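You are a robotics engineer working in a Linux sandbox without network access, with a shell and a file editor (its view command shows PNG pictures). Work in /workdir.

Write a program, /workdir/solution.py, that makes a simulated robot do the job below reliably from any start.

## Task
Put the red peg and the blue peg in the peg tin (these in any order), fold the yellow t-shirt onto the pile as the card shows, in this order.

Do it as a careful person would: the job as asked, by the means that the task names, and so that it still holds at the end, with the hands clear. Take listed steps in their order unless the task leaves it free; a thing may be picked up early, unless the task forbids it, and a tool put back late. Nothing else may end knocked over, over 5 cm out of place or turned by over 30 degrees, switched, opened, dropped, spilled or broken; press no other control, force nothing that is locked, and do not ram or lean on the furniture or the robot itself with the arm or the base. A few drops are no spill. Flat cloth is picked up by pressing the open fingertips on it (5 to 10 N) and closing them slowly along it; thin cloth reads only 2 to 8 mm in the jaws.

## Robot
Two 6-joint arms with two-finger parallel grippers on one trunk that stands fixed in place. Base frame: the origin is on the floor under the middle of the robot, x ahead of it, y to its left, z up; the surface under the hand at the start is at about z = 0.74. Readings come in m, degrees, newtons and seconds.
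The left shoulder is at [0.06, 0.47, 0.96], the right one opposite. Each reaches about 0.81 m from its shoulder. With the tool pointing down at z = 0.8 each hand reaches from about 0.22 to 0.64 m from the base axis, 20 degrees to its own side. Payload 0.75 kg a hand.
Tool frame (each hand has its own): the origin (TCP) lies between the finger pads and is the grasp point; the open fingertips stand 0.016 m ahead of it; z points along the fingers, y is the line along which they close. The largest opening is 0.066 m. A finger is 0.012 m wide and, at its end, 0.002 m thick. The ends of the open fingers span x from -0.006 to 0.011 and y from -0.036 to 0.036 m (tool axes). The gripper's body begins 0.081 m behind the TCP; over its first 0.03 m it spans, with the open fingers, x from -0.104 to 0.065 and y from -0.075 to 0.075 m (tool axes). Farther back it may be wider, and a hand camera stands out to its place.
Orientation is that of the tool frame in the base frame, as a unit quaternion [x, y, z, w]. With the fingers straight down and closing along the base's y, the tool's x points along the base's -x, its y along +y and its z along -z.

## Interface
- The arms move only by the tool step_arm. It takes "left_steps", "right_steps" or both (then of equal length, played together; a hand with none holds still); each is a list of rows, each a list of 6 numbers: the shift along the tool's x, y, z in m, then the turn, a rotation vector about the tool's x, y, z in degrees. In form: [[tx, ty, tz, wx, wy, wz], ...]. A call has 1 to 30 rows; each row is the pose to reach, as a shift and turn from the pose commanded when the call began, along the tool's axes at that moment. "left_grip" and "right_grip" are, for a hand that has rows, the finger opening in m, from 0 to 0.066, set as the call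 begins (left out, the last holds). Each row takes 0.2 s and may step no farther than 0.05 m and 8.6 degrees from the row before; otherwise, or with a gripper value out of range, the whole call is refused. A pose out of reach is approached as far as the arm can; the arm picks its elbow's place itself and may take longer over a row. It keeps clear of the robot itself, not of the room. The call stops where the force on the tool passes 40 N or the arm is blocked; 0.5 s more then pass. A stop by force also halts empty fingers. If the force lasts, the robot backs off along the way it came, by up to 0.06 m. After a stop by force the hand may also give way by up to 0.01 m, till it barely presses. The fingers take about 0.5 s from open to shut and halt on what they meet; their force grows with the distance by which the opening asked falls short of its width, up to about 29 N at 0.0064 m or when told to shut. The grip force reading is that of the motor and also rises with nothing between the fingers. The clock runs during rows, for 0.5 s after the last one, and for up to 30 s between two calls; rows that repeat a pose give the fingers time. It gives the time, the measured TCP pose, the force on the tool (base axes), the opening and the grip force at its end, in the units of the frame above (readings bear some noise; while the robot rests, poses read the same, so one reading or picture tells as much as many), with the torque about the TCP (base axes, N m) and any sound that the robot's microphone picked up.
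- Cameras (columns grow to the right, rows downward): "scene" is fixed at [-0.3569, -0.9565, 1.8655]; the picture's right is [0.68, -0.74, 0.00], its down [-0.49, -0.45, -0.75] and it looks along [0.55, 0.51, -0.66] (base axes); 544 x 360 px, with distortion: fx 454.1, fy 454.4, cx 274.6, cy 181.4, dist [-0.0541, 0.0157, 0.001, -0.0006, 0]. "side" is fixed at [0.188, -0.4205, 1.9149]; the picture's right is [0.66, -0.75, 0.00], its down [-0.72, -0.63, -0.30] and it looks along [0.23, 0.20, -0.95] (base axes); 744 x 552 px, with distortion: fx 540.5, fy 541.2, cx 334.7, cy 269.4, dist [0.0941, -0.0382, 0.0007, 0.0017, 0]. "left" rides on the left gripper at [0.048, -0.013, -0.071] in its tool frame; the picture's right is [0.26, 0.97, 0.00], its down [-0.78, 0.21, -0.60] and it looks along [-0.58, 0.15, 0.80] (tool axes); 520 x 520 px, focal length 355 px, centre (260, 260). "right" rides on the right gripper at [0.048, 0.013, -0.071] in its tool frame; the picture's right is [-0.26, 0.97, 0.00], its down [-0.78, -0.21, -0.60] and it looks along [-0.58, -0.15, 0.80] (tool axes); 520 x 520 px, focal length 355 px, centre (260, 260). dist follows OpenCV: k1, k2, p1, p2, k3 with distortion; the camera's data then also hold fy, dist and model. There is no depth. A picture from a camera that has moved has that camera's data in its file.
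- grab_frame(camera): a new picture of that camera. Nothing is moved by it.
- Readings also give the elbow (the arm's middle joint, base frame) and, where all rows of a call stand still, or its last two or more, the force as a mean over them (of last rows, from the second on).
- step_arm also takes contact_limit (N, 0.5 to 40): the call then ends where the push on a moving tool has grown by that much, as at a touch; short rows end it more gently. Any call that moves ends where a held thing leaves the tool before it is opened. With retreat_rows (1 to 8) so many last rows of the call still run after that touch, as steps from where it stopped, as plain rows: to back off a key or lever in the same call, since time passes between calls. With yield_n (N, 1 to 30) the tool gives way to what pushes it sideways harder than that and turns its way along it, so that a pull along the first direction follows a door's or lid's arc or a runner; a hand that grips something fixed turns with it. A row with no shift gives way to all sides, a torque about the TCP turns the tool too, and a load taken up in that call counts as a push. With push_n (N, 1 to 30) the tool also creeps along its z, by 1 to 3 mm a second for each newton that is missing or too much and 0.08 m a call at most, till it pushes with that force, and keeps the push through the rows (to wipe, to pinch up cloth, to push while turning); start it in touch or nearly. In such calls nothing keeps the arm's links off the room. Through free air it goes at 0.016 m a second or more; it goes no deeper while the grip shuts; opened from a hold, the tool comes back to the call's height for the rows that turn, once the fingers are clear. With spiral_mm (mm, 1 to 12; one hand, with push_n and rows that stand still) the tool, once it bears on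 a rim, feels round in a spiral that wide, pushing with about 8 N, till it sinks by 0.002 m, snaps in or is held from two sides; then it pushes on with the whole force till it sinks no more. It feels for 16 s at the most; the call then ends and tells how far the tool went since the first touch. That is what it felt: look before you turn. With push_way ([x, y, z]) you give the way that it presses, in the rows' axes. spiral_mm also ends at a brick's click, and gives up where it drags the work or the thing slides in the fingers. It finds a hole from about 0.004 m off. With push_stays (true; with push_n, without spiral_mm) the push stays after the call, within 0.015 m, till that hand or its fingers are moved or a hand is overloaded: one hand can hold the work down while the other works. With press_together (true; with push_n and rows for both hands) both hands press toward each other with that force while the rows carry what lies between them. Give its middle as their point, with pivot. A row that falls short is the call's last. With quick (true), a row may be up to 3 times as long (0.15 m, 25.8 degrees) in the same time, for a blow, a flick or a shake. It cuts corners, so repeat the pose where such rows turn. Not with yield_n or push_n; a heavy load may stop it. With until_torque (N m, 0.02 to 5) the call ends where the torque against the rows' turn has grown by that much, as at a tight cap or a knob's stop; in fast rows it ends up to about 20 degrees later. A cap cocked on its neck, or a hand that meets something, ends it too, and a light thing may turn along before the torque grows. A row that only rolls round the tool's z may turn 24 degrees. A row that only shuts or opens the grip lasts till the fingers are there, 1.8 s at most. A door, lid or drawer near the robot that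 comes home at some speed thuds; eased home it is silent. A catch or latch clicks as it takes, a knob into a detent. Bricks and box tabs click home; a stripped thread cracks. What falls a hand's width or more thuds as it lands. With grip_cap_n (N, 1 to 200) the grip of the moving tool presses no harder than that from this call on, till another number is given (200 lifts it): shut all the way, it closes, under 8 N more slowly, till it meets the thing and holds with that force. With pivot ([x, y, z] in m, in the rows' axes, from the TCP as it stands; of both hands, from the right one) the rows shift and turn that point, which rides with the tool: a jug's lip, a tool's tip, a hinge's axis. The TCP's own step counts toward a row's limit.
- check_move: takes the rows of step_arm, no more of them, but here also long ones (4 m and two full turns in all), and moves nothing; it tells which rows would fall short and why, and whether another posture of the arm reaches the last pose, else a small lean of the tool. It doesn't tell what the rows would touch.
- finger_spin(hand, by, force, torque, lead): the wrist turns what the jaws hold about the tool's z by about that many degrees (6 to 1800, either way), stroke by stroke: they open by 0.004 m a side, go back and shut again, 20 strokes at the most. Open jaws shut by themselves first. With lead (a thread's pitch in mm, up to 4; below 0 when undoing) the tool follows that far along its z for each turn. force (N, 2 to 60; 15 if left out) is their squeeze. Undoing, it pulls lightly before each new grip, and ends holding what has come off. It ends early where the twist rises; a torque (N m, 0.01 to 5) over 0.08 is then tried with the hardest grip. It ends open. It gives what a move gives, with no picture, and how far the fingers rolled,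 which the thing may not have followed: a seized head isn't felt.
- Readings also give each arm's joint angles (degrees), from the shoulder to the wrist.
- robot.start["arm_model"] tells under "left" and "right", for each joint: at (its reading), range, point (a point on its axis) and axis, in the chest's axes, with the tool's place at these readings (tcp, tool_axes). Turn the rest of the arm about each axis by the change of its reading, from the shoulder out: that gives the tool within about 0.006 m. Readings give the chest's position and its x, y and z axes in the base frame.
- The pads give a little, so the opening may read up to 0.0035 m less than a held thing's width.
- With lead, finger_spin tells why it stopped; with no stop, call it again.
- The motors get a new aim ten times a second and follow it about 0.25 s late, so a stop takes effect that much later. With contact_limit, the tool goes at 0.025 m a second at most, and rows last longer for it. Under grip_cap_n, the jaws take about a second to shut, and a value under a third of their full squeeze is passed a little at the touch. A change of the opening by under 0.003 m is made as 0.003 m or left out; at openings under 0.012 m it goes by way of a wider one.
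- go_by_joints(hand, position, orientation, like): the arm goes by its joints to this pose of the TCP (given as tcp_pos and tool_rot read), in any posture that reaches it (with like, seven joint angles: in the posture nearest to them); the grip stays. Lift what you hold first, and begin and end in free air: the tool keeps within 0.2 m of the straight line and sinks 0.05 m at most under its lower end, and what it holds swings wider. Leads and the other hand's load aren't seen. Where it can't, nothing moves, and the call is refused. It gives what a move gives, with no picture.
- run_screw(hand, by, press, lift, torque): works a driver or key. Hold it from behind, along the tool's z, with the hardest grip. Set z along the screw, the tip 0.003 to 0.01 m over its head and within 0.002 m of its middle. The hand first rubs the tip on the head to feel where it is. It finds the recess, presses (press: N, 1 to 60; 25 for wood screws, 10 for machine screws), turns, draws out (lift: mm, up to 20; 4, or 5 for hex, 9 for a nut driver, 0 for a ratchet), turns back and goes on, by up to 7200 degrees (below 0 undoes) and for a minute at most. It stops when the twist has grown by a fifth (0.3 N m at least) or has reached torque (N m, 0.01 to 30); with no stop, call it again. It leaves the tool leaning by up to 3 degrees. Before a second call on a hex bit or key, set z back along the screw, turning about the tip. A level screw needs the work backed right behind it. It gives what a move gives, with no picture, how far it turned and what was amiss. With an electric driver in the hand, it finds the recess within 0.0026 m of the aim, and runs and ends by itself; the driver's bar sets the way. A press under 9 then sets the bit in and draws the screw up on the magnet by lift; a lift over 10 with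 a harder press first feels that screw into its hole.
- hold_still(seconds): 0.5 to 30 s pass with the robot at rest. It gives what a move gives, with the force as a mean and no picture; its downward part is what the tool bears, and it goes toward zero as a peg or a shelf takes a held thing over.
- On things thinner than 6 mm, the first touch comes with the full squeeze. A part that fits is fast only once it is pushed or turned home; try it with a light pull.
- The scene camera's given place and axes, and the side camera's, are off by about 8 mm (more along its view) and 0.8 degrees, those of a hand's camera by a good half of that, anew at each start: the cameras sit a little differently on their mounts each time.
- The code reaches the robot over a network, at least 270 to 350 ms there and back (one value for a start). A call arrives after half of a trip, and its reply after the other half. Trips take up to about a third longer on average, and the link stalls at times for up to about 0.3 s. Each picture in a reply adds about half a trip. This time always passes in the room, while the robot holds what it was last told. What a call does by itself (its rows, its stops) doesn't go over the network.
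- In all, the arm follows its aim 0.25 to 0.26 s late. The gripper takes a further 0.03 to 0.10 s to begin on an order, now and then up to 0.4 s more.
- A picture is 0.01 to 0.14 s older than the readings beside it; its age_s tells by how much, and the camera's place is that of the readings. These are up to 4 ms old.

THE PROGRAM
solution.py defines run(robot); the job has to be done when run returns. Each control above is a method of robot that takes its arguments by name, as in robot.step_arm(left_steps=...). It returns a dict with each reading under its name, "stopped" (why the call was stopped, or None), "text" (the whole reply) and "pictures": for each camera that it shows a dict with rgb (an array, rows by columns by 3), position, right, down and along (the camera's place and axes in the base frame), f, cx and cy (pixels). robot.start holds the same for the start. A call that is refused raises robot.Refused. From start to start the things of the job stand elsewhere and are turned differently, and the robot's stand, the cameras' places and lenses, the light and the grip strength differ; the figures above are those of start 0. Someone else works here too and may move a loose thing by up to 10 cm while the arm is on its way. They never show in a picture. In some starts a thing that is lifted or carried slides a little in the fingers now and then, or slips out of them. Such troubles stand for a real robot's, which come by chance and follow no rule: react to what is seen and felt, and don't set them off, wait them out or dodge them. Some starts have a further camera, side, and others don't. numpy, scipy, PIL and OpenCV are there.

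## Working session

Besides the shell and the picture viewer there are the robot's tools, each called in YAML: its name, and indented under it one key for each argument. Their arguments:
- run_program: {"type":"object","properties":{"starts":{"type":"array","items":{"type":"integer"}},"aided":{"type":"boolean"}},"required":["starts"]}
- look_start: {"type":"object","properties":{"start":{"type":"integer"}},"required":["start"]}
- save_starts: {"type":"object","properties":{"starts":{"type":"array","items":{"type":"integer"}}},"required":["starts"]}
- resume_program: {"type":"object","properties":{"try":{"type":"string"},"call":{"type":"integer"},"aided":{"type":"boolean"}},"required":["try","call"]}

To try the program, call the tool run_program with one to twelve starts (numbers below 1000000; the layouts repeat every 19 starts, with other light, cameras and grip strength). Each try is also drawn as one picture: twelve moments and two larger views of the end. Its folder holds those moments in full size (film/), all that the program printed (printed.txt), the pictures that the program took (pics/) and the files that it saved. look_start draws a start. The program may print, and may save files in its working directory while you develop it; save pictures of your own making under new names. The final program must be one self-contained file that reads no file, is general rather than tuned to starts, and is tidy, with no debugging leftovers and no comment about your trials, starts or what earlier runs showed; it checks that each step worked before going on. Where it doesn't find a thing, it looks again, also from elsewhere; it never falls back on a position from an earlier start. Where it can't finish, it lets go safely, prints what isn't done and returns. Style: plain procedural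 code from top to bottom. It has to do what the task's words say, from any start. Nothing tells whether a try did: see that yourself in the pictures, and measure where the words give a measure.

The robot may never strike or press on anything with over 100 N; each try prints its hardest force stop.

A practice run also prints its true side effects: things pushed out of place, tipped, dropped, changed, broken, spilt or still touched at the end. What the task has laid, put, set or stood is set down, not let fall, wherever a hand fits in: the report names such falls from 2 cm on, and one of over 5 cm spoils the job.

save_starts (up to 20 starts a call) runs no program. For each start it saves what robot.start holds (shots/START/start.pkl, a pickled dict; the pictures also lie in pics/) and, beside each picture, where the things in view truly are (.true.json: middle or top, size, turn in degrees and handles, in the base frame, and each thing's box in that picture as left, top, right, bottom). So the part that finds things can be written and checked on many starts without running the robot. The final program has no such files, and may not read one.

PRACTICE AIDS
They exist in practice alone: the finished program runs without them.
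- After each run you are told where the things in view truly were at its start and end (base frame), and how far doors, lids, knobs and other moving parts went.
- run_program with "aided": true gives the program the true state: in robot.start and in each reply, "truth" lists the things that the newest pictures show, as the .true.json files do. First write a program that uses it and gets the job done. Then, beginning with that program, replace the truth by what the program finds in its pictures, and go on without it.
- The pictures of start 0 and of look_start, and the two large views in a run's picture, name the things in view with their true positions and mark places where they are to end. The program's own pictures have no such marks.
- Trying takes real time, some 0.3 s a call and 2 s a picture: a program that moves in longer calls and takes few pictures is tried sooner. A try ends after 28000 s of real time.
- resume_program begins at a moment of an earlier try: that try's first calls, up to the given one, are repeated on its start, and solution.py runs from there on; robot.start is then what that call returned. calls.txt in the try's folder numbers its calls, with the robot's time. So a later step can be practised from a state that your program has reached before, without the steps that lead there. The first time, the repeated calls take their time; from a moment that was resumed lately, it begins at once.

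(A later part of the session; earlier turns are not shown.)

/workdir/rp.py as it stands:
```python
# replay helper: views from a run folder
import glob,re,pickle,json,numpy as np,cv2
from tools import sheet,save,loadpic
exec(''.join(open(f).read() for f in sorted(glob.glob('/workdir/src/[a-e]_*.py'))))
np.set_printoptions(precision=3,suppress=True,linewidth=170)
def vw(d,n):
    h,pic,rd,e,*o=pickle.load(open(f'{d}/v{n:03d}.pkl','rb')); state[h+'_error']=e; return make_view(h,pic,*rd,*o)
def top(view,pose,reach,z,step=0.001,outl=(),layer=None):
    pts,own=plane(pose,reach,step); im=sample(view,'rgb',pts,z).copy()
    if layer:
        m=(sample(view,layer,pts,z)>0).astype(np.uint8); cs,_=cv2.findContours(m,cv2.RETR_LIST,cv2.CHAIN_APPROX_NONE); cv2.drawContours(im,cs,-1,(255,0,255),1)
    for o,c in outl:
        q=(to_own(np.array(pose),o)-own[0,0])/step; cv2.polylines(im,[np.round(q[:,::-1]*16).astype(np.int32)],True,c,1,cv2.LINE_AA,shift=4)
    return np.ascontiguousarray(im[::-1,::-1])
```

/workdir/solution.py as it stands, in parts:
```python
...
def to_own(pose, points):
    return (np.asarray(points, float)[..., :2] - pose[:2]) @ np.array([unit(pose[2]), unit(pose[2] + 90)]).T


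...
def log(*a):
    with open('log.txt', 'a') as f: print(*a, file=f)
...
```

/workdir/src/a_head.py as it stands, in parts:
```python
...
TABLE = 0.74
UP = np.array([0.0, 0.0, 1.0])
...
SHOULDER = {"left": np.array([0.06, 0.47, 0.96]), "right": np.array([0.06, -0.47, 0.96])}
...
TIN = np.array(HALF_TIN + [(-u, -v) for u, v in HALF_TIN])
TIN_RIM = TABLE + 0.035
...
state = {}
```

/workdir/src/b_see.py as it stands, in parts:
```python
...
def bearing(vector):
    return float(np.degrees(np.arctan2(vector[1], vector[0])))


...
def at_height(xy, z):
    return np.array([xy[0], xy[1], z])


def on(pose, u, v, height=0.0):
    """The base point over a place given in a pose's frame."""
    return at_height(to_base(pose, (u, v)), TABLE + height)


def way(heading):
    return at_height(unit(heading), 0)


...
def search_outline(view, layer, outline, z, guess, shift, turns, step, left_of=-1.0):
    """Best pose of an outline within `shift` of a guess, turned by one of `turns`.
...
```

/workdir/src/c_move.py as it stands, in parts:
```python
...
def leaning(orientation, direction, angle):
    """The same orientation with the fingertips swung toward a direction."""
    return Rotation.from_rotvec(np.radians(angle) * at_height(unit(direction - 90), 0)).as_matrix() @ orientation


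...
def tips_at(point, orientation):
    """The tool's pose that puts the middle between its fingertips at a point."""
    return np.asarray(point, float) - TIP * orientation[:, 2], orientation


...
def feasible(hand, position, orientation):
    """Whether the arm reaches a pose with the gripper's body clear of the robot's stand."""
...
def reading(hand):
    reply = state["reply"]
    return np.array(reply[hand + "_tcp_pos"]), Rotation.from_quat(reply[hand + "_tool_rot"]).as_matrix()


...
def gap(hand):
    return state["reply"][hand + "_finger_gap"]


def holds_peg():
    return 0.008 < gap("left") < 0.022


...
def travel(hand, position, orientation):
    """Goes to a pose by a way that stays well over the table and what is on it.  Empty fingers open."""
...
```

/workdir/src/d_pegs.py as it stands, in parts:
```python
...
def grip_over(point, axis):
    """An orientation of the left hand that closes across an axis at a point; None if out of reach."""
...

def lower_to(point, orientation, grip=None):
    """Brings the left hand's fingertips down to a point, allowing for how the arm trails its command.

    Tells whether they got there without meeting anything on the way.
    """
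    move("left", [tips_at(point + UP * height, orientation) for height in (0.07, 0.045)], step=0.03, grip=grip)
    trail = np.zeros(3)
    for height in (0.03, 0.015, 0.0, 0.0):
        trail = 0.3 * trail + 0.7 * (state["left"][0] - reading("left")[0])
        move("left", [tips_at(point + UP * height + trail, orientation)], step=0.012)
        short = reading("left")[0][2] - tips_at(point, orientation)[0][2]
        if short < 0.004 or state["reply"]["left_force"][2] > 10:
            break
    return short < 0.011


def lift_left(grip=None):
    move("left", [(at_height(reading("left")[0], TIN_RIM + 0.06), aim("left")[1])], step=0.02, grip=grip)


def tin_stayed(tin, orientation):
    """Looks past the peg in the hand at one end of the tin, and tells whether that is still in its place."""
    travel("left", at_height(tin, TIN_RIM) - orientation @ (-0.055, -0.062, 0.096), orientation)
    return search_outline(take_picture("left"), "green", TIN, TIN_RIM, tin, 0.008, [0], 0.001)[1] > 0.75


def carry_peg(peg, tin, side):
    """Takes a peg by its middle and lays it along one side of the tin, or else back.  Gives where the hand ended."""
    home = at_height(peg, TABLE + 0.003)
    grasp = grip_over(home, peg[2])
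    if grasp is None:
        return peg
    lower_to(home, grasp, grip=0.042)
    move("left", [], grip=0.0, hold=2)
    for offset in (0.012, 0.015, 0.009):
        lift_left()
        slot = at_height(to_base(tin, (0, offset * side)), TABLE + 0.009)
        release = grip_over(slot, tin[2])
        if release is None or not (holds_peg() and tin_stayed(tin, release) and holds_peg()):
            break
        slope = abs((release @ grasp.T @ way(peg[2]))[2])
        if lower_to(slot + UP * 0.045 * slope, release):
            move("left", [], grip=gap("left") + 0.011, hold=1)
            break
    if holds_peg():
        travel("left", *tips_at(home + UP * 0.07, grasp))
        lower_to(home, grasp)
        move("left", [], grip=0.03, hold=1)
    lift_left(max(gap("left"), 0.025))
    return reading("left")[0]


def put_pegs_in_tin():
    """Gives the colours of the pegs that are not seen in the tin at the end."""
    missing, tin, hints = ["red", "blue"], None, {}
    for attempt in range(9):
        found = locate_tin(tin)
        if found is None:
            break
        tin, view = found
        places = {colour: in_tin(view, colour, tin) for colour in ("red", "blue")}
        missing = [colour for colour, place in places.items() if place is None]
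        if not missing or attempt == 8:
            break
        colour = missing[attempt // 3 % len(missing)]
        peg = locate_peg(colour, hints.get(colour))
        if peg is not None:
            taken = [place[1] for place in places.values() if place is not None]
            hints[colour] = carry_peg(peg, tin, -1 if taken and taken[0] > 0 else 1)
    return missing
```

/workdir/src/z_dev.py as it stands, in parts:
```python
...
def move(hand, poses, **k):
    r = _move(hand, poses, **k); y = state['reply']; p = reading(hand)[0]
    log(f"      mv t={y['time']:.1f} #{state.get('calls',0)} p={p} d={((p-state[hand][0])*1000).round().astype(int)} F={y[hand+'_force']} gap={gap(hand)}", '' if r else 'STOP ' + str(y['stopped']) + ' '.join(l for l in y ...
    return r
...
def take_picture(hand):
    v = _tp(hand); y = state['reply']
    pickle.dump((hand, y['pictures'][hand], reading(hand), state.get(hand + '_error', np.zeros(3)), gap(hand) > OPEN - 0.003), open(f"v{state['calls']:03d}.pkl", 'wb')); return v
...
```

View /workdir/v/a.png

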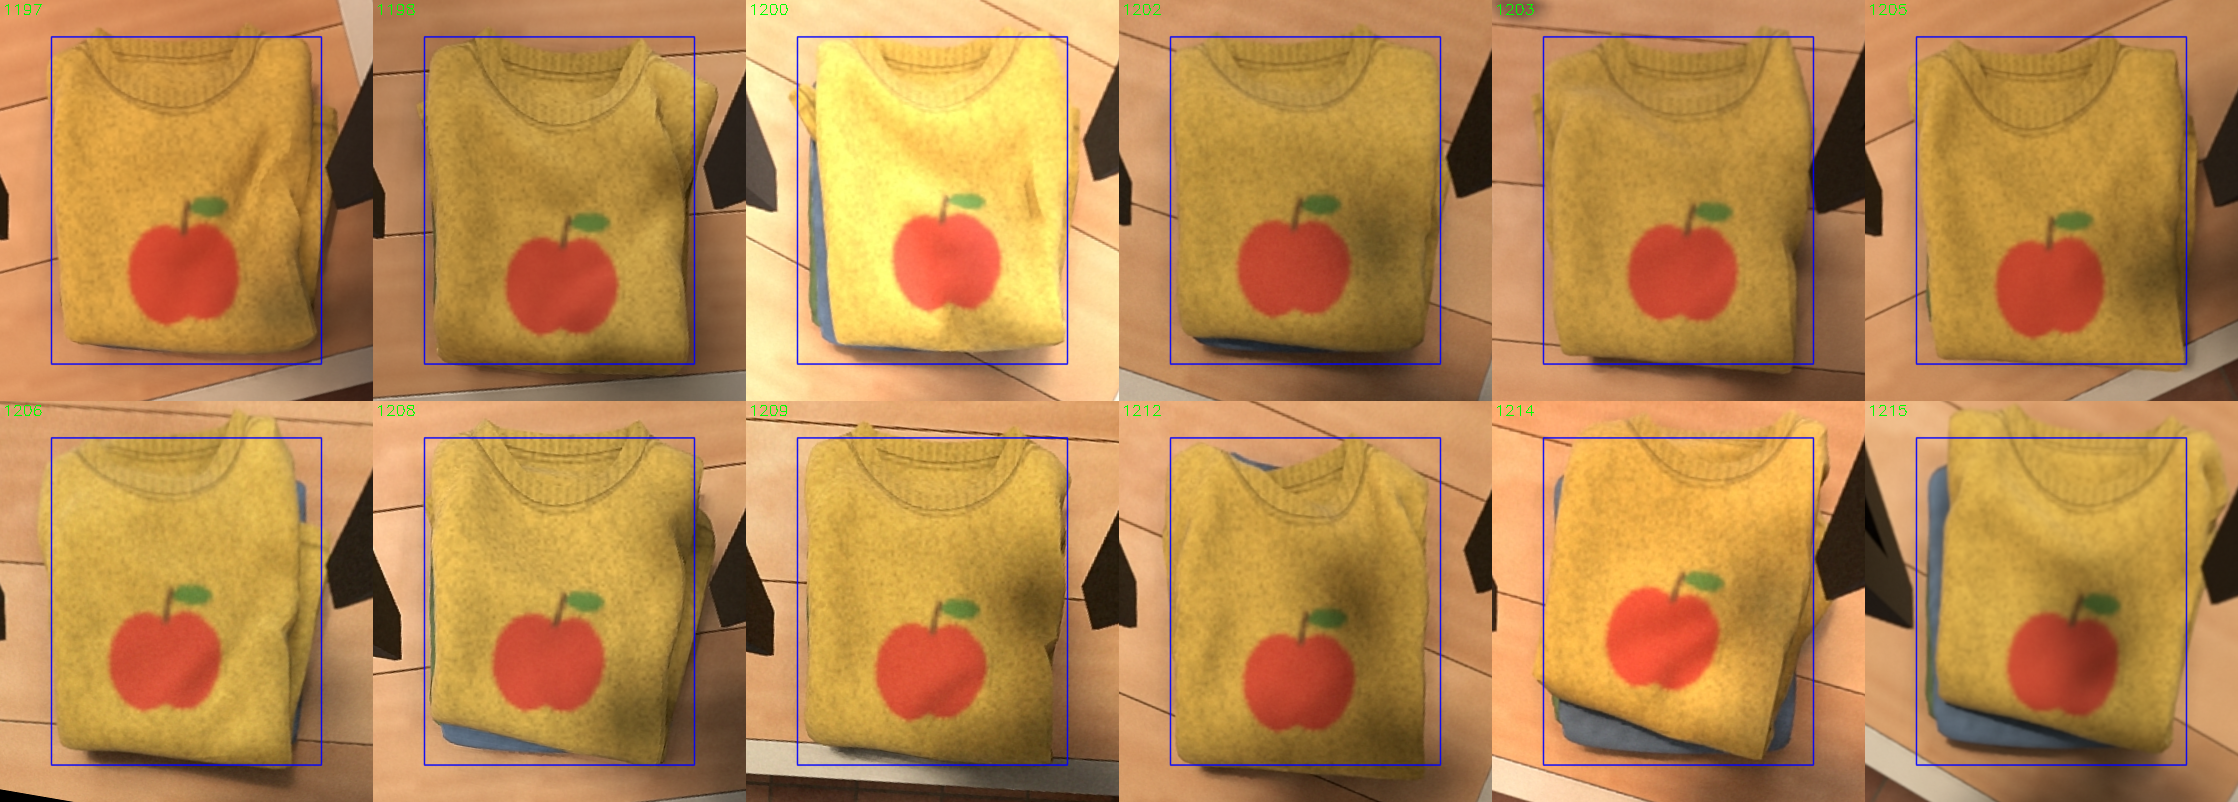

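```bash
cd /workdir && cp solution.py var/good27.py
cat > t34.py <<'E'
import sys
from rp import *
rows=[]
for d in sorted(d for r in sys.argv[1].split(',') for d in glob.glob(f'runs/{r}_start*')):
    L=open(d+'/log.txt').read(); k=int(d.split('start')[1])
    m=re.search(r'FINAL \[(.*?)\] (\S+) \[(.*?)\] (\S+)',L)
    if not m: continue
    A=lambda s:np.array(s.split(),float)
    P=A(re.findall(r'find_pile\(view\) -> \[(.*?)\]',L)[-1])
    pk,sz=map(A,re.findall(r'measure_cloth\(view,0.7520.*-> \(\[(.*?)\],\[(.*?)\]',L)[-1])
    t=re.search(r'TURN (\d+) (\d+)',L)
    ls=L.split('\n'); i=[j for j,l in enumerate(ls) if 'pinch_edge' in l][-1]
    g=A(re.search(r'-> \[(.*?)\]',ls[i]).group(1)); hp=A(re.search(r'p=\[(.*?)\]',ls[i-1]).group(1)); gp=float(re.search(r'gap=([\d.]+)',ls[i-1]).group(1))
    j=next(j for j in range(i+1,len(ls)) if ' mv ' in ls[j]); he=A(re.search(r'p=\[(.*?)\]',ls[j]).group(1))
    r=lambda x:(np.array(x)*1000).round().astype(int)
    rows.append((k%19,d[5:8],k,f"ga{L.count(' gather')} t{t.group(1)} s{t.group(2):2s} pileyaw {P[2]:4.0f} pk {r(to_own(P,pk))} {pk[2]-P[2]:5.1f} sz {r(sz)} pinch u {r(to_own(pk,hp))[0]:3d} gap {gp*1000:4.1f} end u {r(to_own(P,he))[0]:3d} => [{m.group(1)}] yaw {m.group(2)} [{m.group(3)}] {m.group(4)}"))
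for r in sorted(rows): print(*r)
E
python3 t34.py 023,024,025,026,027
```

```text
0 023 1178 ga2 t0 s30 pileyaw  -13 pk [  0 264]  -0.0 sz [232 168] pinch u   2 gap  7.6 end u  -3 => [-0. -1.] yaw 1.5 [218. 186.] 0.85
0 025 1064 ga4 t0 s18 pileyaw  -13 pk [  0 268]  -0.0 sz [232 162] pinch u   3 gap  8.4 end u   2 => [-4. -2.] yaw 5.5 [216. 184.] 0.929
0 026 931 ga2 t0 s18 pileyaw  -13 pk [  8 264]   1.0 sz [213 168] pinch u  20 gap  8.8 end u  13 => [2. 3.] yaw -5.5 [208. 177.] 0.787
0 027 1197 ga2 t0 s18 pileyaw  -14 pk [  0 265]   1.4 sz [227 161] pinch u  11 gap  7.8 end u  12 => [ 4. -1.] yaw 1.5 [216. 184.] 0.85
1 024 1046 ga1 t0 s18 pileyaw   -5 pk [ 37 258]  -4.0 sz [221 177] pinch u   2 gap  6.6 end u  -1 => [-17.   9.] yaw 1.5 [216. 181.] 0.839
1 025 1084 ga1 t0 s18 pileyaw   -5 pk [ -3 272]   1.9 sz [237 162] pinch u  11 gap  7.0 end u   3 => [-17.   7.] yaw 8.5 [222. 165.] 0.946
1 026 951 ga1 t0 s18 pileyaw   -5 pk [  1 272]  -3.6 sz [224 174] pinch u  11 gap  8.2 end u   3 => [-17.   6.] yaw -1.5 [212. 188.] 0.827
1 026 1122 ga1 t0 s18 pileyaw   -5 pk [ -2 272]   3.0 sz [234 169] pinch u  19 gap  8.7 end u  15 => [-9.  4.] yaw -2.5 [223. 177.] 0.849
1 027 1198 ga1 t0 s18 pileyaw   -5 pk [ -3 272]   1.4 sz [236 171] pinch u  10 gap 10.9 end u  11 => [-6. -1.] yaw -2.5 [224. 187.] 0.844
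2 023 1104 ga1 t0 s30 pileyaw   -2 pk [  2 270]  -1.5 sz [233 164] pinch u   3 gap  7.4 end u   2 => [-2.  5.] yaw -2.0 [219. 191.] 0.816
2 024 990 ga1 t0 s18 pileyaw   -3 pk [-10 274]  -0.4 sz [183 166] pinch u   3 gap  8.5 end u   0 => [-17.  -5.] yaw -2.0 [216. 175.] 0.924
2 025 1142 ga1 t0 s18 pileyaw   -2 pk [ -1 263]  -0.5 sz [236 161] pinch u  13 gap  8.4 end u  10 => [7. 2.] yaw 2.5 [218. 184.] 0.85
2 026 1085 ga1 t0 s18 pileyaw   -3 pk [  1 264]   2.6 sz [233 163] pinch u  19 gap  9.4 end u  13 => [ 0. -9.] yaw -2.0 [221. 185.] 0.816
3 023 1086 ga0 t3 s6  pileyaw   28 pk [ 23 262]  -1.0 sz [232 170] pinch u   3 gap  9.4 end u  18 => [-8. -7.] yaw 0.5 [221. 175.] 0.858
3 025 972 ga0 t0 s0  pileyaw   28 pk [ 19 258]   1.9 sz [228 170] pinch u   3 gap  8.9 end u   8 => [ 6. -7.] yaw 0.0 [216. 181.] 0.845
3 027 1200 ga0 t0 s0  pileyaw   29 pk [ 39 266]  -0.9 sz [226 161] pinch u   6 gap  9.5 end u  12 => [ 4. -9.] yaw 4.5 [214. 177.] 0.816
4 023 973 ga1 t0 s30 pileyaw   -8 pk [ -1 272]  -3.4 sz [217 164] pinch u   2 gap  7.9 end u   0 => [ 2. -6.] yaw 0.5 [207. 181.] 0.918
4 025 916 ga1 t0 s18 pileyaw   -8 pk [  2 269]  -2.0 sz [230 158] pinch u   3 gap  8.4 end u   1 => [ 1. -5.] yaw 0.5 [217. 177.] 0.816
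4 026 1011 ga1 t0 s18 pileyaw   -8 pk [ -1 265]  -0.9 sz [234 160] pinch u  20 gap 10.8 end u  15 => [ 2. -6.] yaw -5.5 [217. 181.] 0.858
5 024 917 ga2 t0 s18 pileyaw   20 pk [ 40 258]   1.5 sz [218 169] pinch u   4 gap 10.4 end u   5 => [ 3. -1.] yaw -3.0 [216. 180.] 0.95
5 025 1126 ga2 t0 s18 pileyaw   20 pk [ 29 258]  -1.1 sz [207 172] pinch u   2 gap 10.9 end u   6 => [ -3. -15.] yaw 9.5 [192. 178.] 0.841
5 026 955 ga2 t0 s18 pileyaw   20 pk [ 30 255]  -1.5 sz [227 163] pinch u   8 gap  8.6 end u   8 => [-1. -2.] yaw 0.0 [213. 186.] 0.93
5 026 1164 ga3 t0 s18 pileyaw   19 pk [ 27 256]   1.4 sz [220 164] pinch u  18 gap  8.4 end u  18 => [ 3. -7.] yaw -6.0 [218. 173.] 0.846
5 027 1202 ga2 t0 s18 pileyaw   20 pk [ 32 256]   0.0 sz [223 168] pinch u   8 gap  9.0 end u  12 => [ 5. -1.] yaw -1.0 [211. 181.] 0.853
6 023 1013 ga0 t6 s6  pileyaw    5 pk [  1 273]   0.9 sz [231 162] pinch u   0 gap  7.7 end u  -6 => [-7. 11.] yaw 2.0 [223. 192.] 0.843
6 025 956 ga0 t6 s6  pileyaw    6 pk [ -2 271]   0.0 sz [226 170] pinch u  17 gap  7.8 end u   4 => [ 6. -1.] yaw 0.5 [212. 191.] 0.849
6 027 1203 ga0 t0 s0  pileyaw    5 pk [ -4 271]   2.1 sz [233 162] pinch u   5 gap  8.4 end u   4 => [-3.  5.] yaw -1.0 [222. 179.] 0.836
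7 023 1033 ga1 t0 s30 pileyaw   15 pk [ -3 273]   0.7 sz [235 163] pinch u   3 gap  7.5 end u  -5 => [-5. -0.] yaw -5.5 [209. 183.] 0.834
7 024 919 ga1 t0 s18 pileyaw   15 pk [ -7 275]  -1.5 sz [199 168] pinch u   5 gap  8.8 end u   0 => [-20.  -2.] yaw 3.0 [219. 171.] 0.932
7 025 938 ga1 t0 s18 pileyaw   15 pk [ -3 272]  -0.6 sz [225 163] pinch u   5 gap  8.5 end u   9 => [-4. -8.] yaw 4.5 [218. 190.] 0.899
7 026 995 ga1 t0 s18 pileyaw   15 pk [  1 272]   0.8 sz [232 160] pinch u  12 gap 10.4 end u   9 => [-6. -3.] yaw 1.5 [217. 187.] 0.829
8 023 1053 ga1 t0 s30 pileyaw  -25 pk [ -1 280]   1.8 sz [237 166] pinch u   1 gap  7.8 end u  -1 => [4. 7.] yaw -16.0 [210. 205.] 0.858
8 024 1015 ga1 t0 s18 pileyaw  -25 pk [ -9 267]  -2.1 sz [198 166] pinch u   1 gap  8.9 end u  -4 => [-12.  -7.] yaw 4.0 [217. 187.] 0.912
8 025 920 ga1 t0 s18 pileyaw  -25 pk [  7 267]  -1.7 sz [210 163] pinch u   2 gap  8.8 end u   2 => [-3. -1.] yaw -1.5 [206. 179.] 0.933
8 027 1205 ga1 t0 s18 pileyaw  -25 pk [  2 269]   0.5 sz [229 169] pinch u  10 gap  7.8 end u   9 => [-5. -3.] yaw 1.5 [220. 187.] 0.855
9 023 997 ga0 t9 s0  pileyaw    4 pk [ -3 267]  -1.6 sz [233 169] pinch u   1 gap  6.8 end u -13 => [-5.  2.] yaw 3.5 [217. 189.] 0.929
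9 024 978 ga0 t9 s0  pileyaw    4 pk [ -1 279]  -3.5 sz [189 169] pinch u   2 gap  9.2 end u   0 => [-19. -13.] yaw 8.0 [207. 179.] 0.941
9 025 1016 ga0 t9 s0  pileyaw    4 pk [ -2 272]   1.5 sz [216 163] pinch u   2 gap  8.0 end u   3 => [10. -5.] yaw -1.5 [211. 187.] 0.797
9 027 1206 ga0 t6 s0  pileyaw    4 pk [ -2 270]  -1.0 sz [242 162] pinch u   3 gap  8.3 end u   6 => [2. 3.] yaw 2.5 [229. 183.] 0.909
10 026 922 ga1 t0 s18 pileyaw   14 pk [  1 268]  -1.9 sz [232 161] pinch u  10 gap  8.2 end u   7 => [-5. -2.] yaw -2.0 [218. 169.] 0.939
11 023 942 ga1 t0 s12 pileyaw   -7 pk [  1 268]   0.1 sz [229 168] pinch u   3 gap  8.6 end u   2 => [-4.  3.] yaw -1.0 [216. 192.] 0.942
11 024 961 ga1 t0 s18 pileyaw   -7 pk [ 59 272]  -5.3 sz [232 155] pinch u   3 gap  8.3 end u  -4 => [-1. -4.] yaw -2.0 [227. 186.] 0.824
11 027 1208 ga1 t0 s18 pileyaw   -8 pk [ -3 264]  -1.3 sz [231 160] pinch u  10 gap  9.0 end u   9 => [ 6. -4.] yaw -3.5 [220. 187.] 0.819
12 023 981 ga1 t0 s30 pileyaw    3 pk [  1 271]   0.5 sz [234 164] pinch u   4 gap 10.3 end u   2 => [-17.   5.] yaw 7.5 [217. 183.] 0.823
12 024 943 ga1 t0 s18 pileyaw    3 pk [-26 268]  -0.0 sz [177 159] pinch u   4 gap 15.2 end u   0 => [-10.  -8.] yaw 2.0 [213. 168.] 0.819
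12 025 1019 ga1 t0 s18 pileyaw    3 pk [ -1 271]  -0.0 sz [231 165] pinch u   2 gap  5.6 end u   5 => [-1. 11.] yaw 2.0 [213. 176.] 0.956
12 027 1209 ga1 t0 s18 pileyaw    3 pk [ -1 274]   1.4 sz [235 166] pinch u  11 gap  9.1 end u  10 => [ 2. -0.] yaw -2.0 [223. 175.] 0.86
13 026 925 ga1 t0 s6  pileyaw   20 pk [ -1 266]  -0.7 sz [237 168] pinch u  11 gap  8.4 end u  10 => [-1.  1.] yaw 0.5 [228. 187.] 0.869
14 023 1002 ga1 t0 s12 pileyaw   11 pk [  0 269]  -1.0 sz [233 166] pinch u   3 gap  7.4 end u   1 => [-3.  2.] yaw -1.5 [222. 192.] 0.945
15 024 946 ga1 t0 s18 pileyaw   22 pk [ 76 271]   2.0 sz [230 164] pinch u   9 gap  8.6 end u   5 => [-7.  4.] yaw -4.0 [217. 181.] 0.91
15 027 1212 ga1 t0 s18 pileyaw   22 pk [ -3 273]   2.1 sz [241 162] pinch u  12 gap  8.2 end u  16 => [-8.  6.] yaw 0.5 [225. 177.] 0.845
16 024 928 ga1 t0 s18 pileyaw   -3 pk [  7 275] -29.5 sz [215 168] pinch u   2 gap  7.9 end u  -3 => [-14.   1.] yaw 0.5 [209. 180.] 0.94
17 026 929 ga0 t0 s18 pileyaw   15 pk [ 18 260]  -2.8 sz [244 159] pinch u  11 gap  7.5 end u   5 => [ 7. -7.] yaw -7.5 [227. 173.] 0.933
17 027 1214 ga0 t0 s18 pileyaw   15 pk [ 21 256]  -2.8 sz [241 159] pinch u  10 gap  7.9 end u  12 => [18. -1.] yaw -8.5 [223. 177.] 0.899
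18 023 1082 ga0 t9 s0  pileyaw   29 pk [ 77 224]  -9.0 sz [221 168] pinch u   2 gap  7.9 end u  70 => [  3. -17.] yaw 2.0 [219. 182.] 0.889
18 024 949 ga0 t3 s0  pileyaw   30 pk [ 78 225]  -3.6 sz [228 163] pinch u   1 gap  7.7 end u  -2 => [ -0. -23.] yaw 1.0 [224. 172.] 0.792
18 025 1120 ga0 t3 s0  pileyaw   30 pk [ 81 214]  -2.1 sz [222 164] pinch u   0 gap  8.6 end u   7 => [15. -4.] yaw -4.0 [215. 178.] 0.802
18 026 987 ga0 t6 s0  pileyaw   29 pk [ 74 222]  -2.9 sz [224 179] pinch u  18 gap  9.5 end u  19 => [19. -3.] yaw -10.0 [217. 184.] 0.826
18 027 1215 ga0 t3 s0  pileyaw   29 pk [ 75 222]  -3.1 sz [223 162] pinch u   3 gap  8.7 end u   8 => [ 17. -12.] yaw -7.5 [217. 179.] 0.821
```

```bash
cd /workdir && python3 - <<'E'
import glob,pickle
for d in sorted(glob.glob('runs/026_start*')):
    T=[{t['name']:t for t in pickle.load(open(f,'rb'))} for f in sorted(glob.glob(d+'/t*.pkl'))]
    ys=[t['yellow t-shirt'] for t in T if 'yellow t-shirt' in t]
    o=[]
    for y in ys:
        s=(y['lies_open'],round((y['top_z']-.74)*1000))
        if not o or o[-1]!=s: o.append(s)
    print(d[-4:],' '.join(f'{a}:{b}' for a,b in o[:-1]),'| on pile',o[-1][1]-42)
E
ls runs/027_start1214/film; python3 -c "
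from PIL import Image
print(Image.open('runs/027_start1214/film.png').size)"
```

```text
1011 1.0:8 0.87:29 0.76:40 0.57:40 0.47:48 0.44:47 0.26:51 0.26:45 | on pile 46
1085 1.0:8 0.88:30 0.75:30 0.56:35 0.44:38 0.43:39 0.26:52 0.26:48 0.26:47 | on pile 57
1122 1.0:8 0.88:29 0.75:25 0.76:25 0.59:27 0.48:42 0.43:42 0.28:46 0.27:45 0.27:42 | on pile 43
1164 1.0:8 0.89:36 0.73:33 0.56:32 0.44:37 0.41:46 0.38:39 0.37:39 0.26:53 0.26:52 0.26:47 | on pile 36
t922 1.0:8 0.88:30 0.76:26 0.57:31 0.46:44 0.44:45 0.27:47 0.27:44 0.27:43 | on pile 49
t925 1.0:8 0.88:29 0.76:33 0.58:31 0.48:33 0.45:35 0.28:47 0.28:40 0.28:41 | on pile 46
t929 1.0:8 0.89:35 0.74:38 0.56:36 0.45:46 0.27:54 0.27:48 0.27:49 0.27:46 | on pile 42
t931 1.0:8 0.89:36 0.74:30 0.55:31 0.44:47 0.41:44 0.37:45 0.26:54 0.26:51 0.26:50 0.25:52 | on pile 52
t951 1.0:8 0.87:30 0.74:32 0.74:27 0.57:30 0.46:32 0.41:42 0.27:50 0.27:46 0.27:50 0.27:47 0.26:44 | on pile 42
t955 1.0:8 0.89:29 0.76:31 0.59:30 0.47:34 0.43:41 0.4:46 0.27:51 0.27:50 0.27:49 | on pile 50
t987 1.0:8 0.88:33 0.74:28 0.58:29 0.47:37 0.27:40 0.27:36 | on pile 39
t995 1.0:8 0.87:28 0.75:33 0.58:32 0.47:42 0.44:43 0.26:63 0.26:50 0.26:42 0.26:39 | on pile 46
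00_0s.png
01_26s.png
02_49s.png
03_73s.png
04_96s.png
05_120s.png
06_141s.png
07_179s.png
08_223s.png
09_280s.png
10_349s.png
11_419s.png
(1280, 1000)
```

View /workdir/runs/027_start1214/film.png

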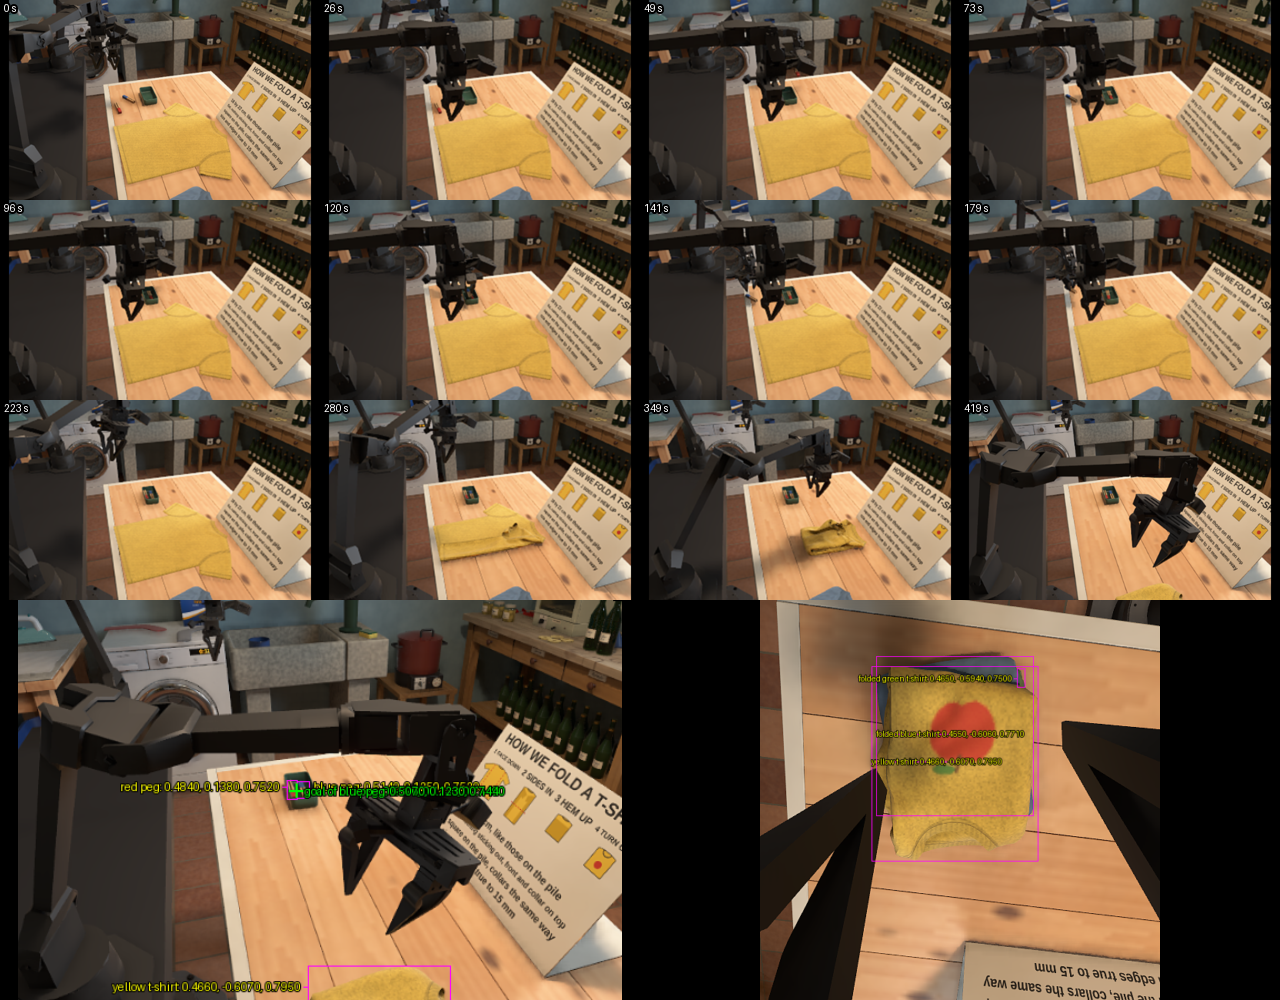

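```bash
cd /workdir && cat > pg.py <<'E'
import glob,re,sys
for d in sorted(glob.glob(f'runs/{sys.argv[1]}_start*')):
    L=open(d+'/log.txt').read().split('\n'); o=[]
    for i,l in enumerate(L):
        if 'lower_to' in l:
            m=re.search(r'p=\[(.*?)\].*F=\[(.*?)\] gap=([\d.]+)',L[i-1]); z=float(m.group(1).split()[2]); F=float(m.group(2).split(',')[2]); g=float(m.group(3))
            o.append(f"{'P' if g>.03 else 'd'}{(z-.74)*1000:.0f}/{F:.0f}{'' if 'True' in l else '!'}")
        if 'tin_stayed' in l and 'False' in l: o.append('MOVED')
        if ('find_tin' in l or 'find_peg' in l) and 'None' in l: o.append('no-'+l.split('find_')[1][:3])
        if 'STOP' in l and 'left hand' in l: o.append('STOP')
    print(d[-4:],re.search('ERR left (.*)','\n'.join(L)).group(1),' '.join(o))
E
python3 pg.py 027; grep -n "" runs/027_start1214/log.txt | sed -n 17,125p | grep -v "mv t" | cut -c1-140; grep -h STOP runs/027*/log.txt | grep -v "held thing" | cut -c1-250
```

```text
1197 [-1.1559 -4.5229 -3.926 ] P20/4 d25/4 no-peg P20/3 d38/20! d26/6
1198 [0.6967 0.7291 0.3948] P19/4 d25/3 P19/3 d25/4
1200 [-0.6445 -2.9889 -1.6097] no-peg P18/3 d27/3 P20/3 STOP STOP d38/14! STOP STOP d29/6
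1202 [ 0.3875 -3.8313  1.9228] P19/4 d25/3 no-peg no-peg no-peg P20/7 d37/12
1203 [ 0.0072 -0.0474 -0.4632] P20/2 d25/4 P20/3 d25/4
1205 [-0.9044  2.9749 -1.2446] P20/2 d26/4 no-peg P20/3 d27/8
1206 [-0.85    0.9861  0.2761] P20/2 d29/3 P21/3 d34/4
1208 [-2.7983 -0.843   1.9721] no-peg P19/3 d25/4 P21/3 d39/18! d27/5
1209 [ 0.8263 -1.1615  0.696 ] P16/4 d26/4 no-peg no-peg no-peg P21/9 d35/4
1212 [-0.5689 -2.1542  1.1743] no-peg P18/2 d24/3 P19/4 d38/21! d25/6
1214 [ 0.1816 -3.9908  5.7867] no-peg P21/3 d24/5 P20/3 P21/4 d39/17! d37/16! d38/17! d20/5 P20/4 d38/17! d38/16! d38/17! d20/4 P19/4 d26/5
1215 [-4.8645  1.4294  0.7579] P22/3 no-peg P18/4 d32/4 STOP STOP P21/3 d31/5 STOP STOP STOP STOP
18:29.3 #18 find_tin(view,[ 0.5    0.12  88.701],0.1200) -> [ 0.496  0.12  91.562]
19:29.3 #18 in_tin(view,red,[  0.496   0.12  -88.438]) -> None
20:29.3 #18 in_tin(view,blue,[  0.496   0.12  -88.438]) -> None
22:32.4 #20 find_peg(view,red,(0.4400,0.1200),(0.2500,0.3600)) -> None
24:34.5 #22 find_peg(view,red,(0.4400,0.1200),(0.2500,0.3600)) -> [  0.334   0.061 278.681]
26:37.5 #24 find_peg(view,red,[  0.334   0.061 278.681],0.1500) -> [  0.33    0.059 280.394]
31:42.9 #28 lower_to([0.33  0.059 0.743],#) -> True
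35:48.6 #32 tin_stayed([  0.496   0.12  -88.438],#) -> True
40:54.5 #36 lower_to([0.508 0.121 0.749],#) -> True
43:57.6 #38 carry_peg([  0.33    0.059 280.394],[  0.496   0.12  -88.438],1) -> [0.503 0.123 0.818]
45:58.8 #40 find_tin(view,[  0.496   0.12  -88.438],0.1200) -> [ 0.504  0.121 89.746]
46:58.8 #40 in_tin(view,red,[  0.504   0.121 -90.254]) -> [0.021 0.004]
47:58.8 #40 in_tin(view,blue,[  0.504   0.121 -90.254]) -> None
49:61.7 #42 find_peg(view,blue,(0.4400,0.1200),(0.2500,0.3600)) -> [  0.396   0.13  123.501]
51:64.3 #44 find_peg(view,blue,[  0.396   0.13  123.501],0.1500) -> [  0.395   0.129 125.608]
56:69.8 #48 lower_to([0.395 0.129 0.743],#) -> True
60:74.7 #51 carry_peg([  0.395   0.129 125.608],[  0.504   0.121 -90.254],-1) -> [0.393 0.13  0.828]
62:77.0 #53 find_tin(view,[  0.504   0.121 -90.254],0.1200) -> [ 0.504  0.122 89.82 ]
63:77.0 #53 in_tin(view,red,[  0.504   0.122 -90.18 ]) -> [0.021 0.004]
64:77.0 #53 in_tin(view,blue,[  0.504   0.122 -90.18 ]) -> None
66:80.0 #55 find_peg(view,blue,(0.4400,0.1200),(0.2500,0.3600)) -> [  0.311   0.166 122.445]
68:83.5 #57 find_peg(view,blue,[  0.311   0.166 122.445],0.1500) -> [  0.308   0.162 126.622]
73:89.0 #61 lower_to([0.308 0.162 0.743],#) -> True
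77:95.3 #65 tin_stayed([  0.504   0.122 -90.18 ],#) -> True
82:101.5 #69 lower_to([0.492 0.122 0.749],#) -> False
85:104.5 #72 tin_stayed([  0.504   0.122 -90.18 ],#) -> True
90:110.6 #76 lower_to([0.489 0.122 0.749],#) -> False
93:113.9 #79 tin_stayed([  0.504   0.122 -90.18 ],#) -> True
98:120.1 #83 lower_to([0.495 0.122 0.749],#) -> False
104:127.7 #88 lower_to([0.308 0.162 0.743],#) -> True
107:130.9 #90 carry_peg([  0.308   0.162 126.622],[  0.504   0.122 -90.18 ],-1) -> [0.306 0.164 0.828]
109:133.6 #92 find_tin(view,[  0.504   0.122 -90.18 ],0.1200) -> [ 0.505  0.121 89.754]
110:133.6 #92 in_tin(view,red,[  0.505   0.121 -90.246]) -> [0.02 0.  ]
111:133.6 #92 in_tin(view,blue,[  0.505   0.121 -90.246]) -> None
113:136.7 #94 find_peg(view,blue,(0.4400,0.1200),(0.2500,0.3600)) -> [  0.309   0.166 125.64 ]
115:139.2 #96 find_peg(view,blue,[  0.309   0.166 125.64 ],0.1500) -> [  0.307   0.166 126.649]
120:144.7 #100 lower_to([0.307 0.166 0.743],#) -> True
124:151.2 #104 tin_stayed([  0.505   0.121 -90.246],#) -> True
      mv t=80.0 #51 p=[0.5306 0.107  0.8666] d=[0 0 0] F=[-7.5, 5.8, -0.3] gap=0.0148 STOP Noneleft hand out of reach, approached as far as the arm can: row 7 (row 7: the arm is stretched; short by 0.005 m and 1.0 degrees) 
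      mv t=81.3 #52 p=[0.5323 0.1093 0.8666] d=[0 0 0] F=[0.1, 0.8, 1.6] gap=0.0148 STOP Noneleft hand out of reach, approached as far as the arm can: row 2 (row 2: the arm is stretched; short by 0.018 m and 3.0 degrees) 
      mv t=90.6 #59 p=[0.5265 0.1005 0.8531] d=[0 0 0] F=[-4.0, 3.3, 1.4] gap=0.0148 STOP Noneleft hand out of reach, approached as far as the arm can: row 3 (row 3: joint 2 at its end (1 is at the shoulder); short by 0.01 m and 0.0 degrees) 
      mv t=91.7 #60 p=[0.5278 0.1019 0.8546] d=[0 0 0] F=[-0.9, 1.6, 2.0] gap=0.0148 STOP Noneleft hand out of reach, approached as far as the arm can: row 1 (row 1: joint 2 at its end (1 is at the shoulder); short by 0.007 m and 0.0 degrees) 
      mv t=292.2 #174 p=[ 0.2291 -0.5162  0.8125] d=[0 0 0] F=[0.7, 0.6, 3.3] gap=0.066 STOP Noneright hand out of reach, approached as far as the arm can: row 7 (row 7: the arm would meet the robot's body; short by 0.003 m and 0.0 degrees) 
      mv t=293.3 #175 p=[ 0.229  -0.5162  0.812 ] d=[0 0 0] F=[1.0, -0.7, 5.3] gap=0.066 STOP Noneright hand out of reach, approached as far as the arm can: row 1 (row 1: the arm would meet the robot's body; short by 0.008 m and 1.0 degrees) 
      mv t=84.5 #54 p=[0.5428 0.0564 0.8178] d=[0 0 0] F=[10.6, -9.0, -3.2] gap=0.0657 STOP Noneleft hand out of reach, approached as far as the arm can: row 4 (row 4: joint 2 at its end (1 is at the shoulder); short by 0.012 m and 1.0 degrees) 
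      mv t=85.7 #55 p=[0.5459 0.0522 0.8376] d=[0 0 0] F=[-2.6, 1.0, 0.9] gap=0.0657 STOP Noneleft hand out of reach, approached as far as the arm can: row 2 (row 2: joint 2 at its end (1 is at the shoulder); short by 0.02 m and 0.0 degrees) 
      mv t=117.2 #75 p=[0.5404 0.0525 0.8449] d=[0 0 0] F=[0.1, 0.4, 1.5] gap=0.0657 STOP Noneleft hand out of reach, approached as far as the arm can: row 4 (row 4: joint 2 at its end (1 is at the shoulder); short by 0.014 m and 1.0 degrees) 
      mv t=118.3 #76 p=[0.539  0.0539 0.8389] d=[0 0 0] F=[0.7, -0.9, 3.1] gap=0.0657 STOP Noneleft hand out of reach, approached as far as the arm can: row 1 (row 1: joint 2 at its end (1 is at the shoulder); short by 0.013 m and 0.0 degrees) 
      mv t=120.2 #78 p=[0.5339 0.0549 0.8211] d=[0 0 0] F=[7.7, -5.8, -2.3] gap=0.0657 STOP Noneleft hand out of reach, approached as far as the arm can: row 1 (row 1: joint 2 at its end (1 is at the shoulder); short by 0.007 m and 3.0 degrees) 
      mv t=121.5 #79 p=[0.5305 0.0543 0.8209] d=[0 0 0] F=[0.6, -0.6, -5.1] gap=0.0657 STOP Noneleft hand out of reach, approached as far as the arm can: row 2 (row 2: joint 2 at its end (1 is at the shoulder); short by 0.013 m and 2.0 degrees) 
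```

```bash
cd /workdir && python3 - <<'E'
s=open('src/d_pegs.py').read()
a=s.index('def lower_to'); b=s.index('def lift_left')
s=s[:a]+'''def lower_to(point, orientation, entry=None, grip=None):
    """Brings the left hand's fingertips down to a point, allowing for how the arm trails its command.

    Down to the height of the tin's rim they keep over `entry`.  Gives how far above the point they came to rest.
    """
    entry = point if entry is None else entry
    move("left", [tips_at(entry + UP * height, orientation) for height in (0.07, 0.045)], step=0.03, grip=grip)
    trail = np.zeros(3)
    for stop in (entry + UP * 0.033, entry + UP * 0.021, point + UP * 0.015, point, point):
        trail = 0.3 * trail + 0.7 * (state["left"][0] - reading("left")[0])
        move("left", [tips_at(stop + trail, orientation)], step=0.012)
        short = reading("left")[0][2] - tips_at(point, orientation)[0][2]
        if short < 0.004 or state["reply"]["left_force"][2] > 10:
            break
    return short


'''+s[b:]
a=s.index('def tin_stayed'); b=s.index('def put_pegs_in_tin')
s=s[:a]+'''def tin_stayed(tin, orientation):
    """Looks past the peg in the hand at one end of the tin, and tells whether that is still in its place."""
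    rim = at_height(tin, TIN_RIM)
    choices = [leaning(orientation, bearing(rim - SHOULDER["left"]), angle) for angle in range(0, 21, 4)]
    poses = [(rim - choice @ (-0.055, -0.062, 0.096), choice) for choice in choices]
    travel("left", *next((pose for pose in poses if feasible("left", *pose)), poses[0]))
    return search_outline(take_picture("left"), "green", TIN, TIN_RIM, tin, 0.008, [0], 0.001)[1] > 0.75


def carry_peg(peg, tin, offset):
    """Takes a peg by its middle and lays it in the tin, `offset` from the middle line, or else back on the table.

    Gives the place where the hand ended.
    """
    home = at_height(peg, TABLE + 0.003)
    grasp = grip_over(home, peg[2])
    if grasp is None:
        return peg
    lower_to(home, grasp, grip=0.042)
    move("left", [], grip=0.0, hold=2)
    for allowed in (0.011, 0.017):                                          # at last it may lie on the other peg
        lift_left()
        slot, entry = (on(tin, 0, v, 0.009) for v in (offset, np.clip(offset, -0.012, 0.012)))
        release = grip_over(slot, tin[2])
        if release is None or not (holds_peg() and tin_stayed(tin, release) and holds_peg()):
            break
        slant = UP * 0.045 * abs((release @ grasp.T @ way(peg[2]))[2])      # one end of the peg hangs this much lower
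        if lower_to(slot + slant, release, entry + slant) < allowed:
            move("left", [], grip=gap("left") + 0.01, hold=1)
            break
        offset += 0.003 * np.sign(offset)
    if holds_peg():
        lift_left()
        travel("left", *tips_at(home + UP * 0.07, grasp))
        lower_to(home, grasp)
        move("left", [], grip=0.03, hold=1)
    lift_left(max(gap("left"), 0.025))
    return reading("left")[0]


'''+s[b:]
s=s.replace('''            hints[colour] = carry_peg(peg, tin, -1 if taken and taken[0] > 0 else 1)''','''            offset = np.copysign(np.clip(0.026 - abs(taken[0]), 0.012, 0.021), -taken[0]) if taken else 0.012
            hints[colour] = carry_peg(peg, tin, offset)''')
open('src/d_pegs.py','w').write(s)
s=open('pg.py').read().replace("""{'' if 'True' in l else '!'}""","""{'' if float(l.split('-> ')[1])<.011 else '!'}""")
open('pg.py','w').write(s)
E
grep -E "ERR right|find_pile|FINAL" runs/027_start1214/log.txt | tail -4; tail -3 runs/027_start1214/calls.txt | cut -c1-150; grep -E "ERR right|find_pile|FINAL" runs/027_start1215/log.txt | tail -5; ls exp var
```

```text
236.7 #162 find_pile(view) -> [ 0.454 -0.617 13.787]
239.4 #164 find_pile(view) -> [ 0.458 -0.616 15.455]
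393.3 #256 find_pile(view) -> [ 0.458 -0.617 15.208]
FINAL [18. -1.] -8.5 [223. 177.] 0.899
269 416.6 s step_arm
270 418.6 s step_arm
271 418.9 s grab_frame
ERR right [-4.441  -3.9035  1.2156]
142.4 #91 find_pile(view) -> [ 0.513 -0.678 28.664]
145.7 #93 find_pile(view) -> [ 0.516 -0.673 28.504]
307.7 #185 find_pile(view) -> [ 0.516 -0.674 28.611]
FINAL [ 17. -12.] -7.5 [217. 179.] 0.821
exp:
e_shirt_old.py
lib0.py
lib1.py
lib2.py
pnp.py
steps3.py
steps4.py
steps5.py
steps6.py

var:
common.py
good27.py
v1.py
v10.py
v11.py
v12.py
v2.py
v3.py
v4.py
v5.py
v6.py
v7.py
v8.py
v9.py
```

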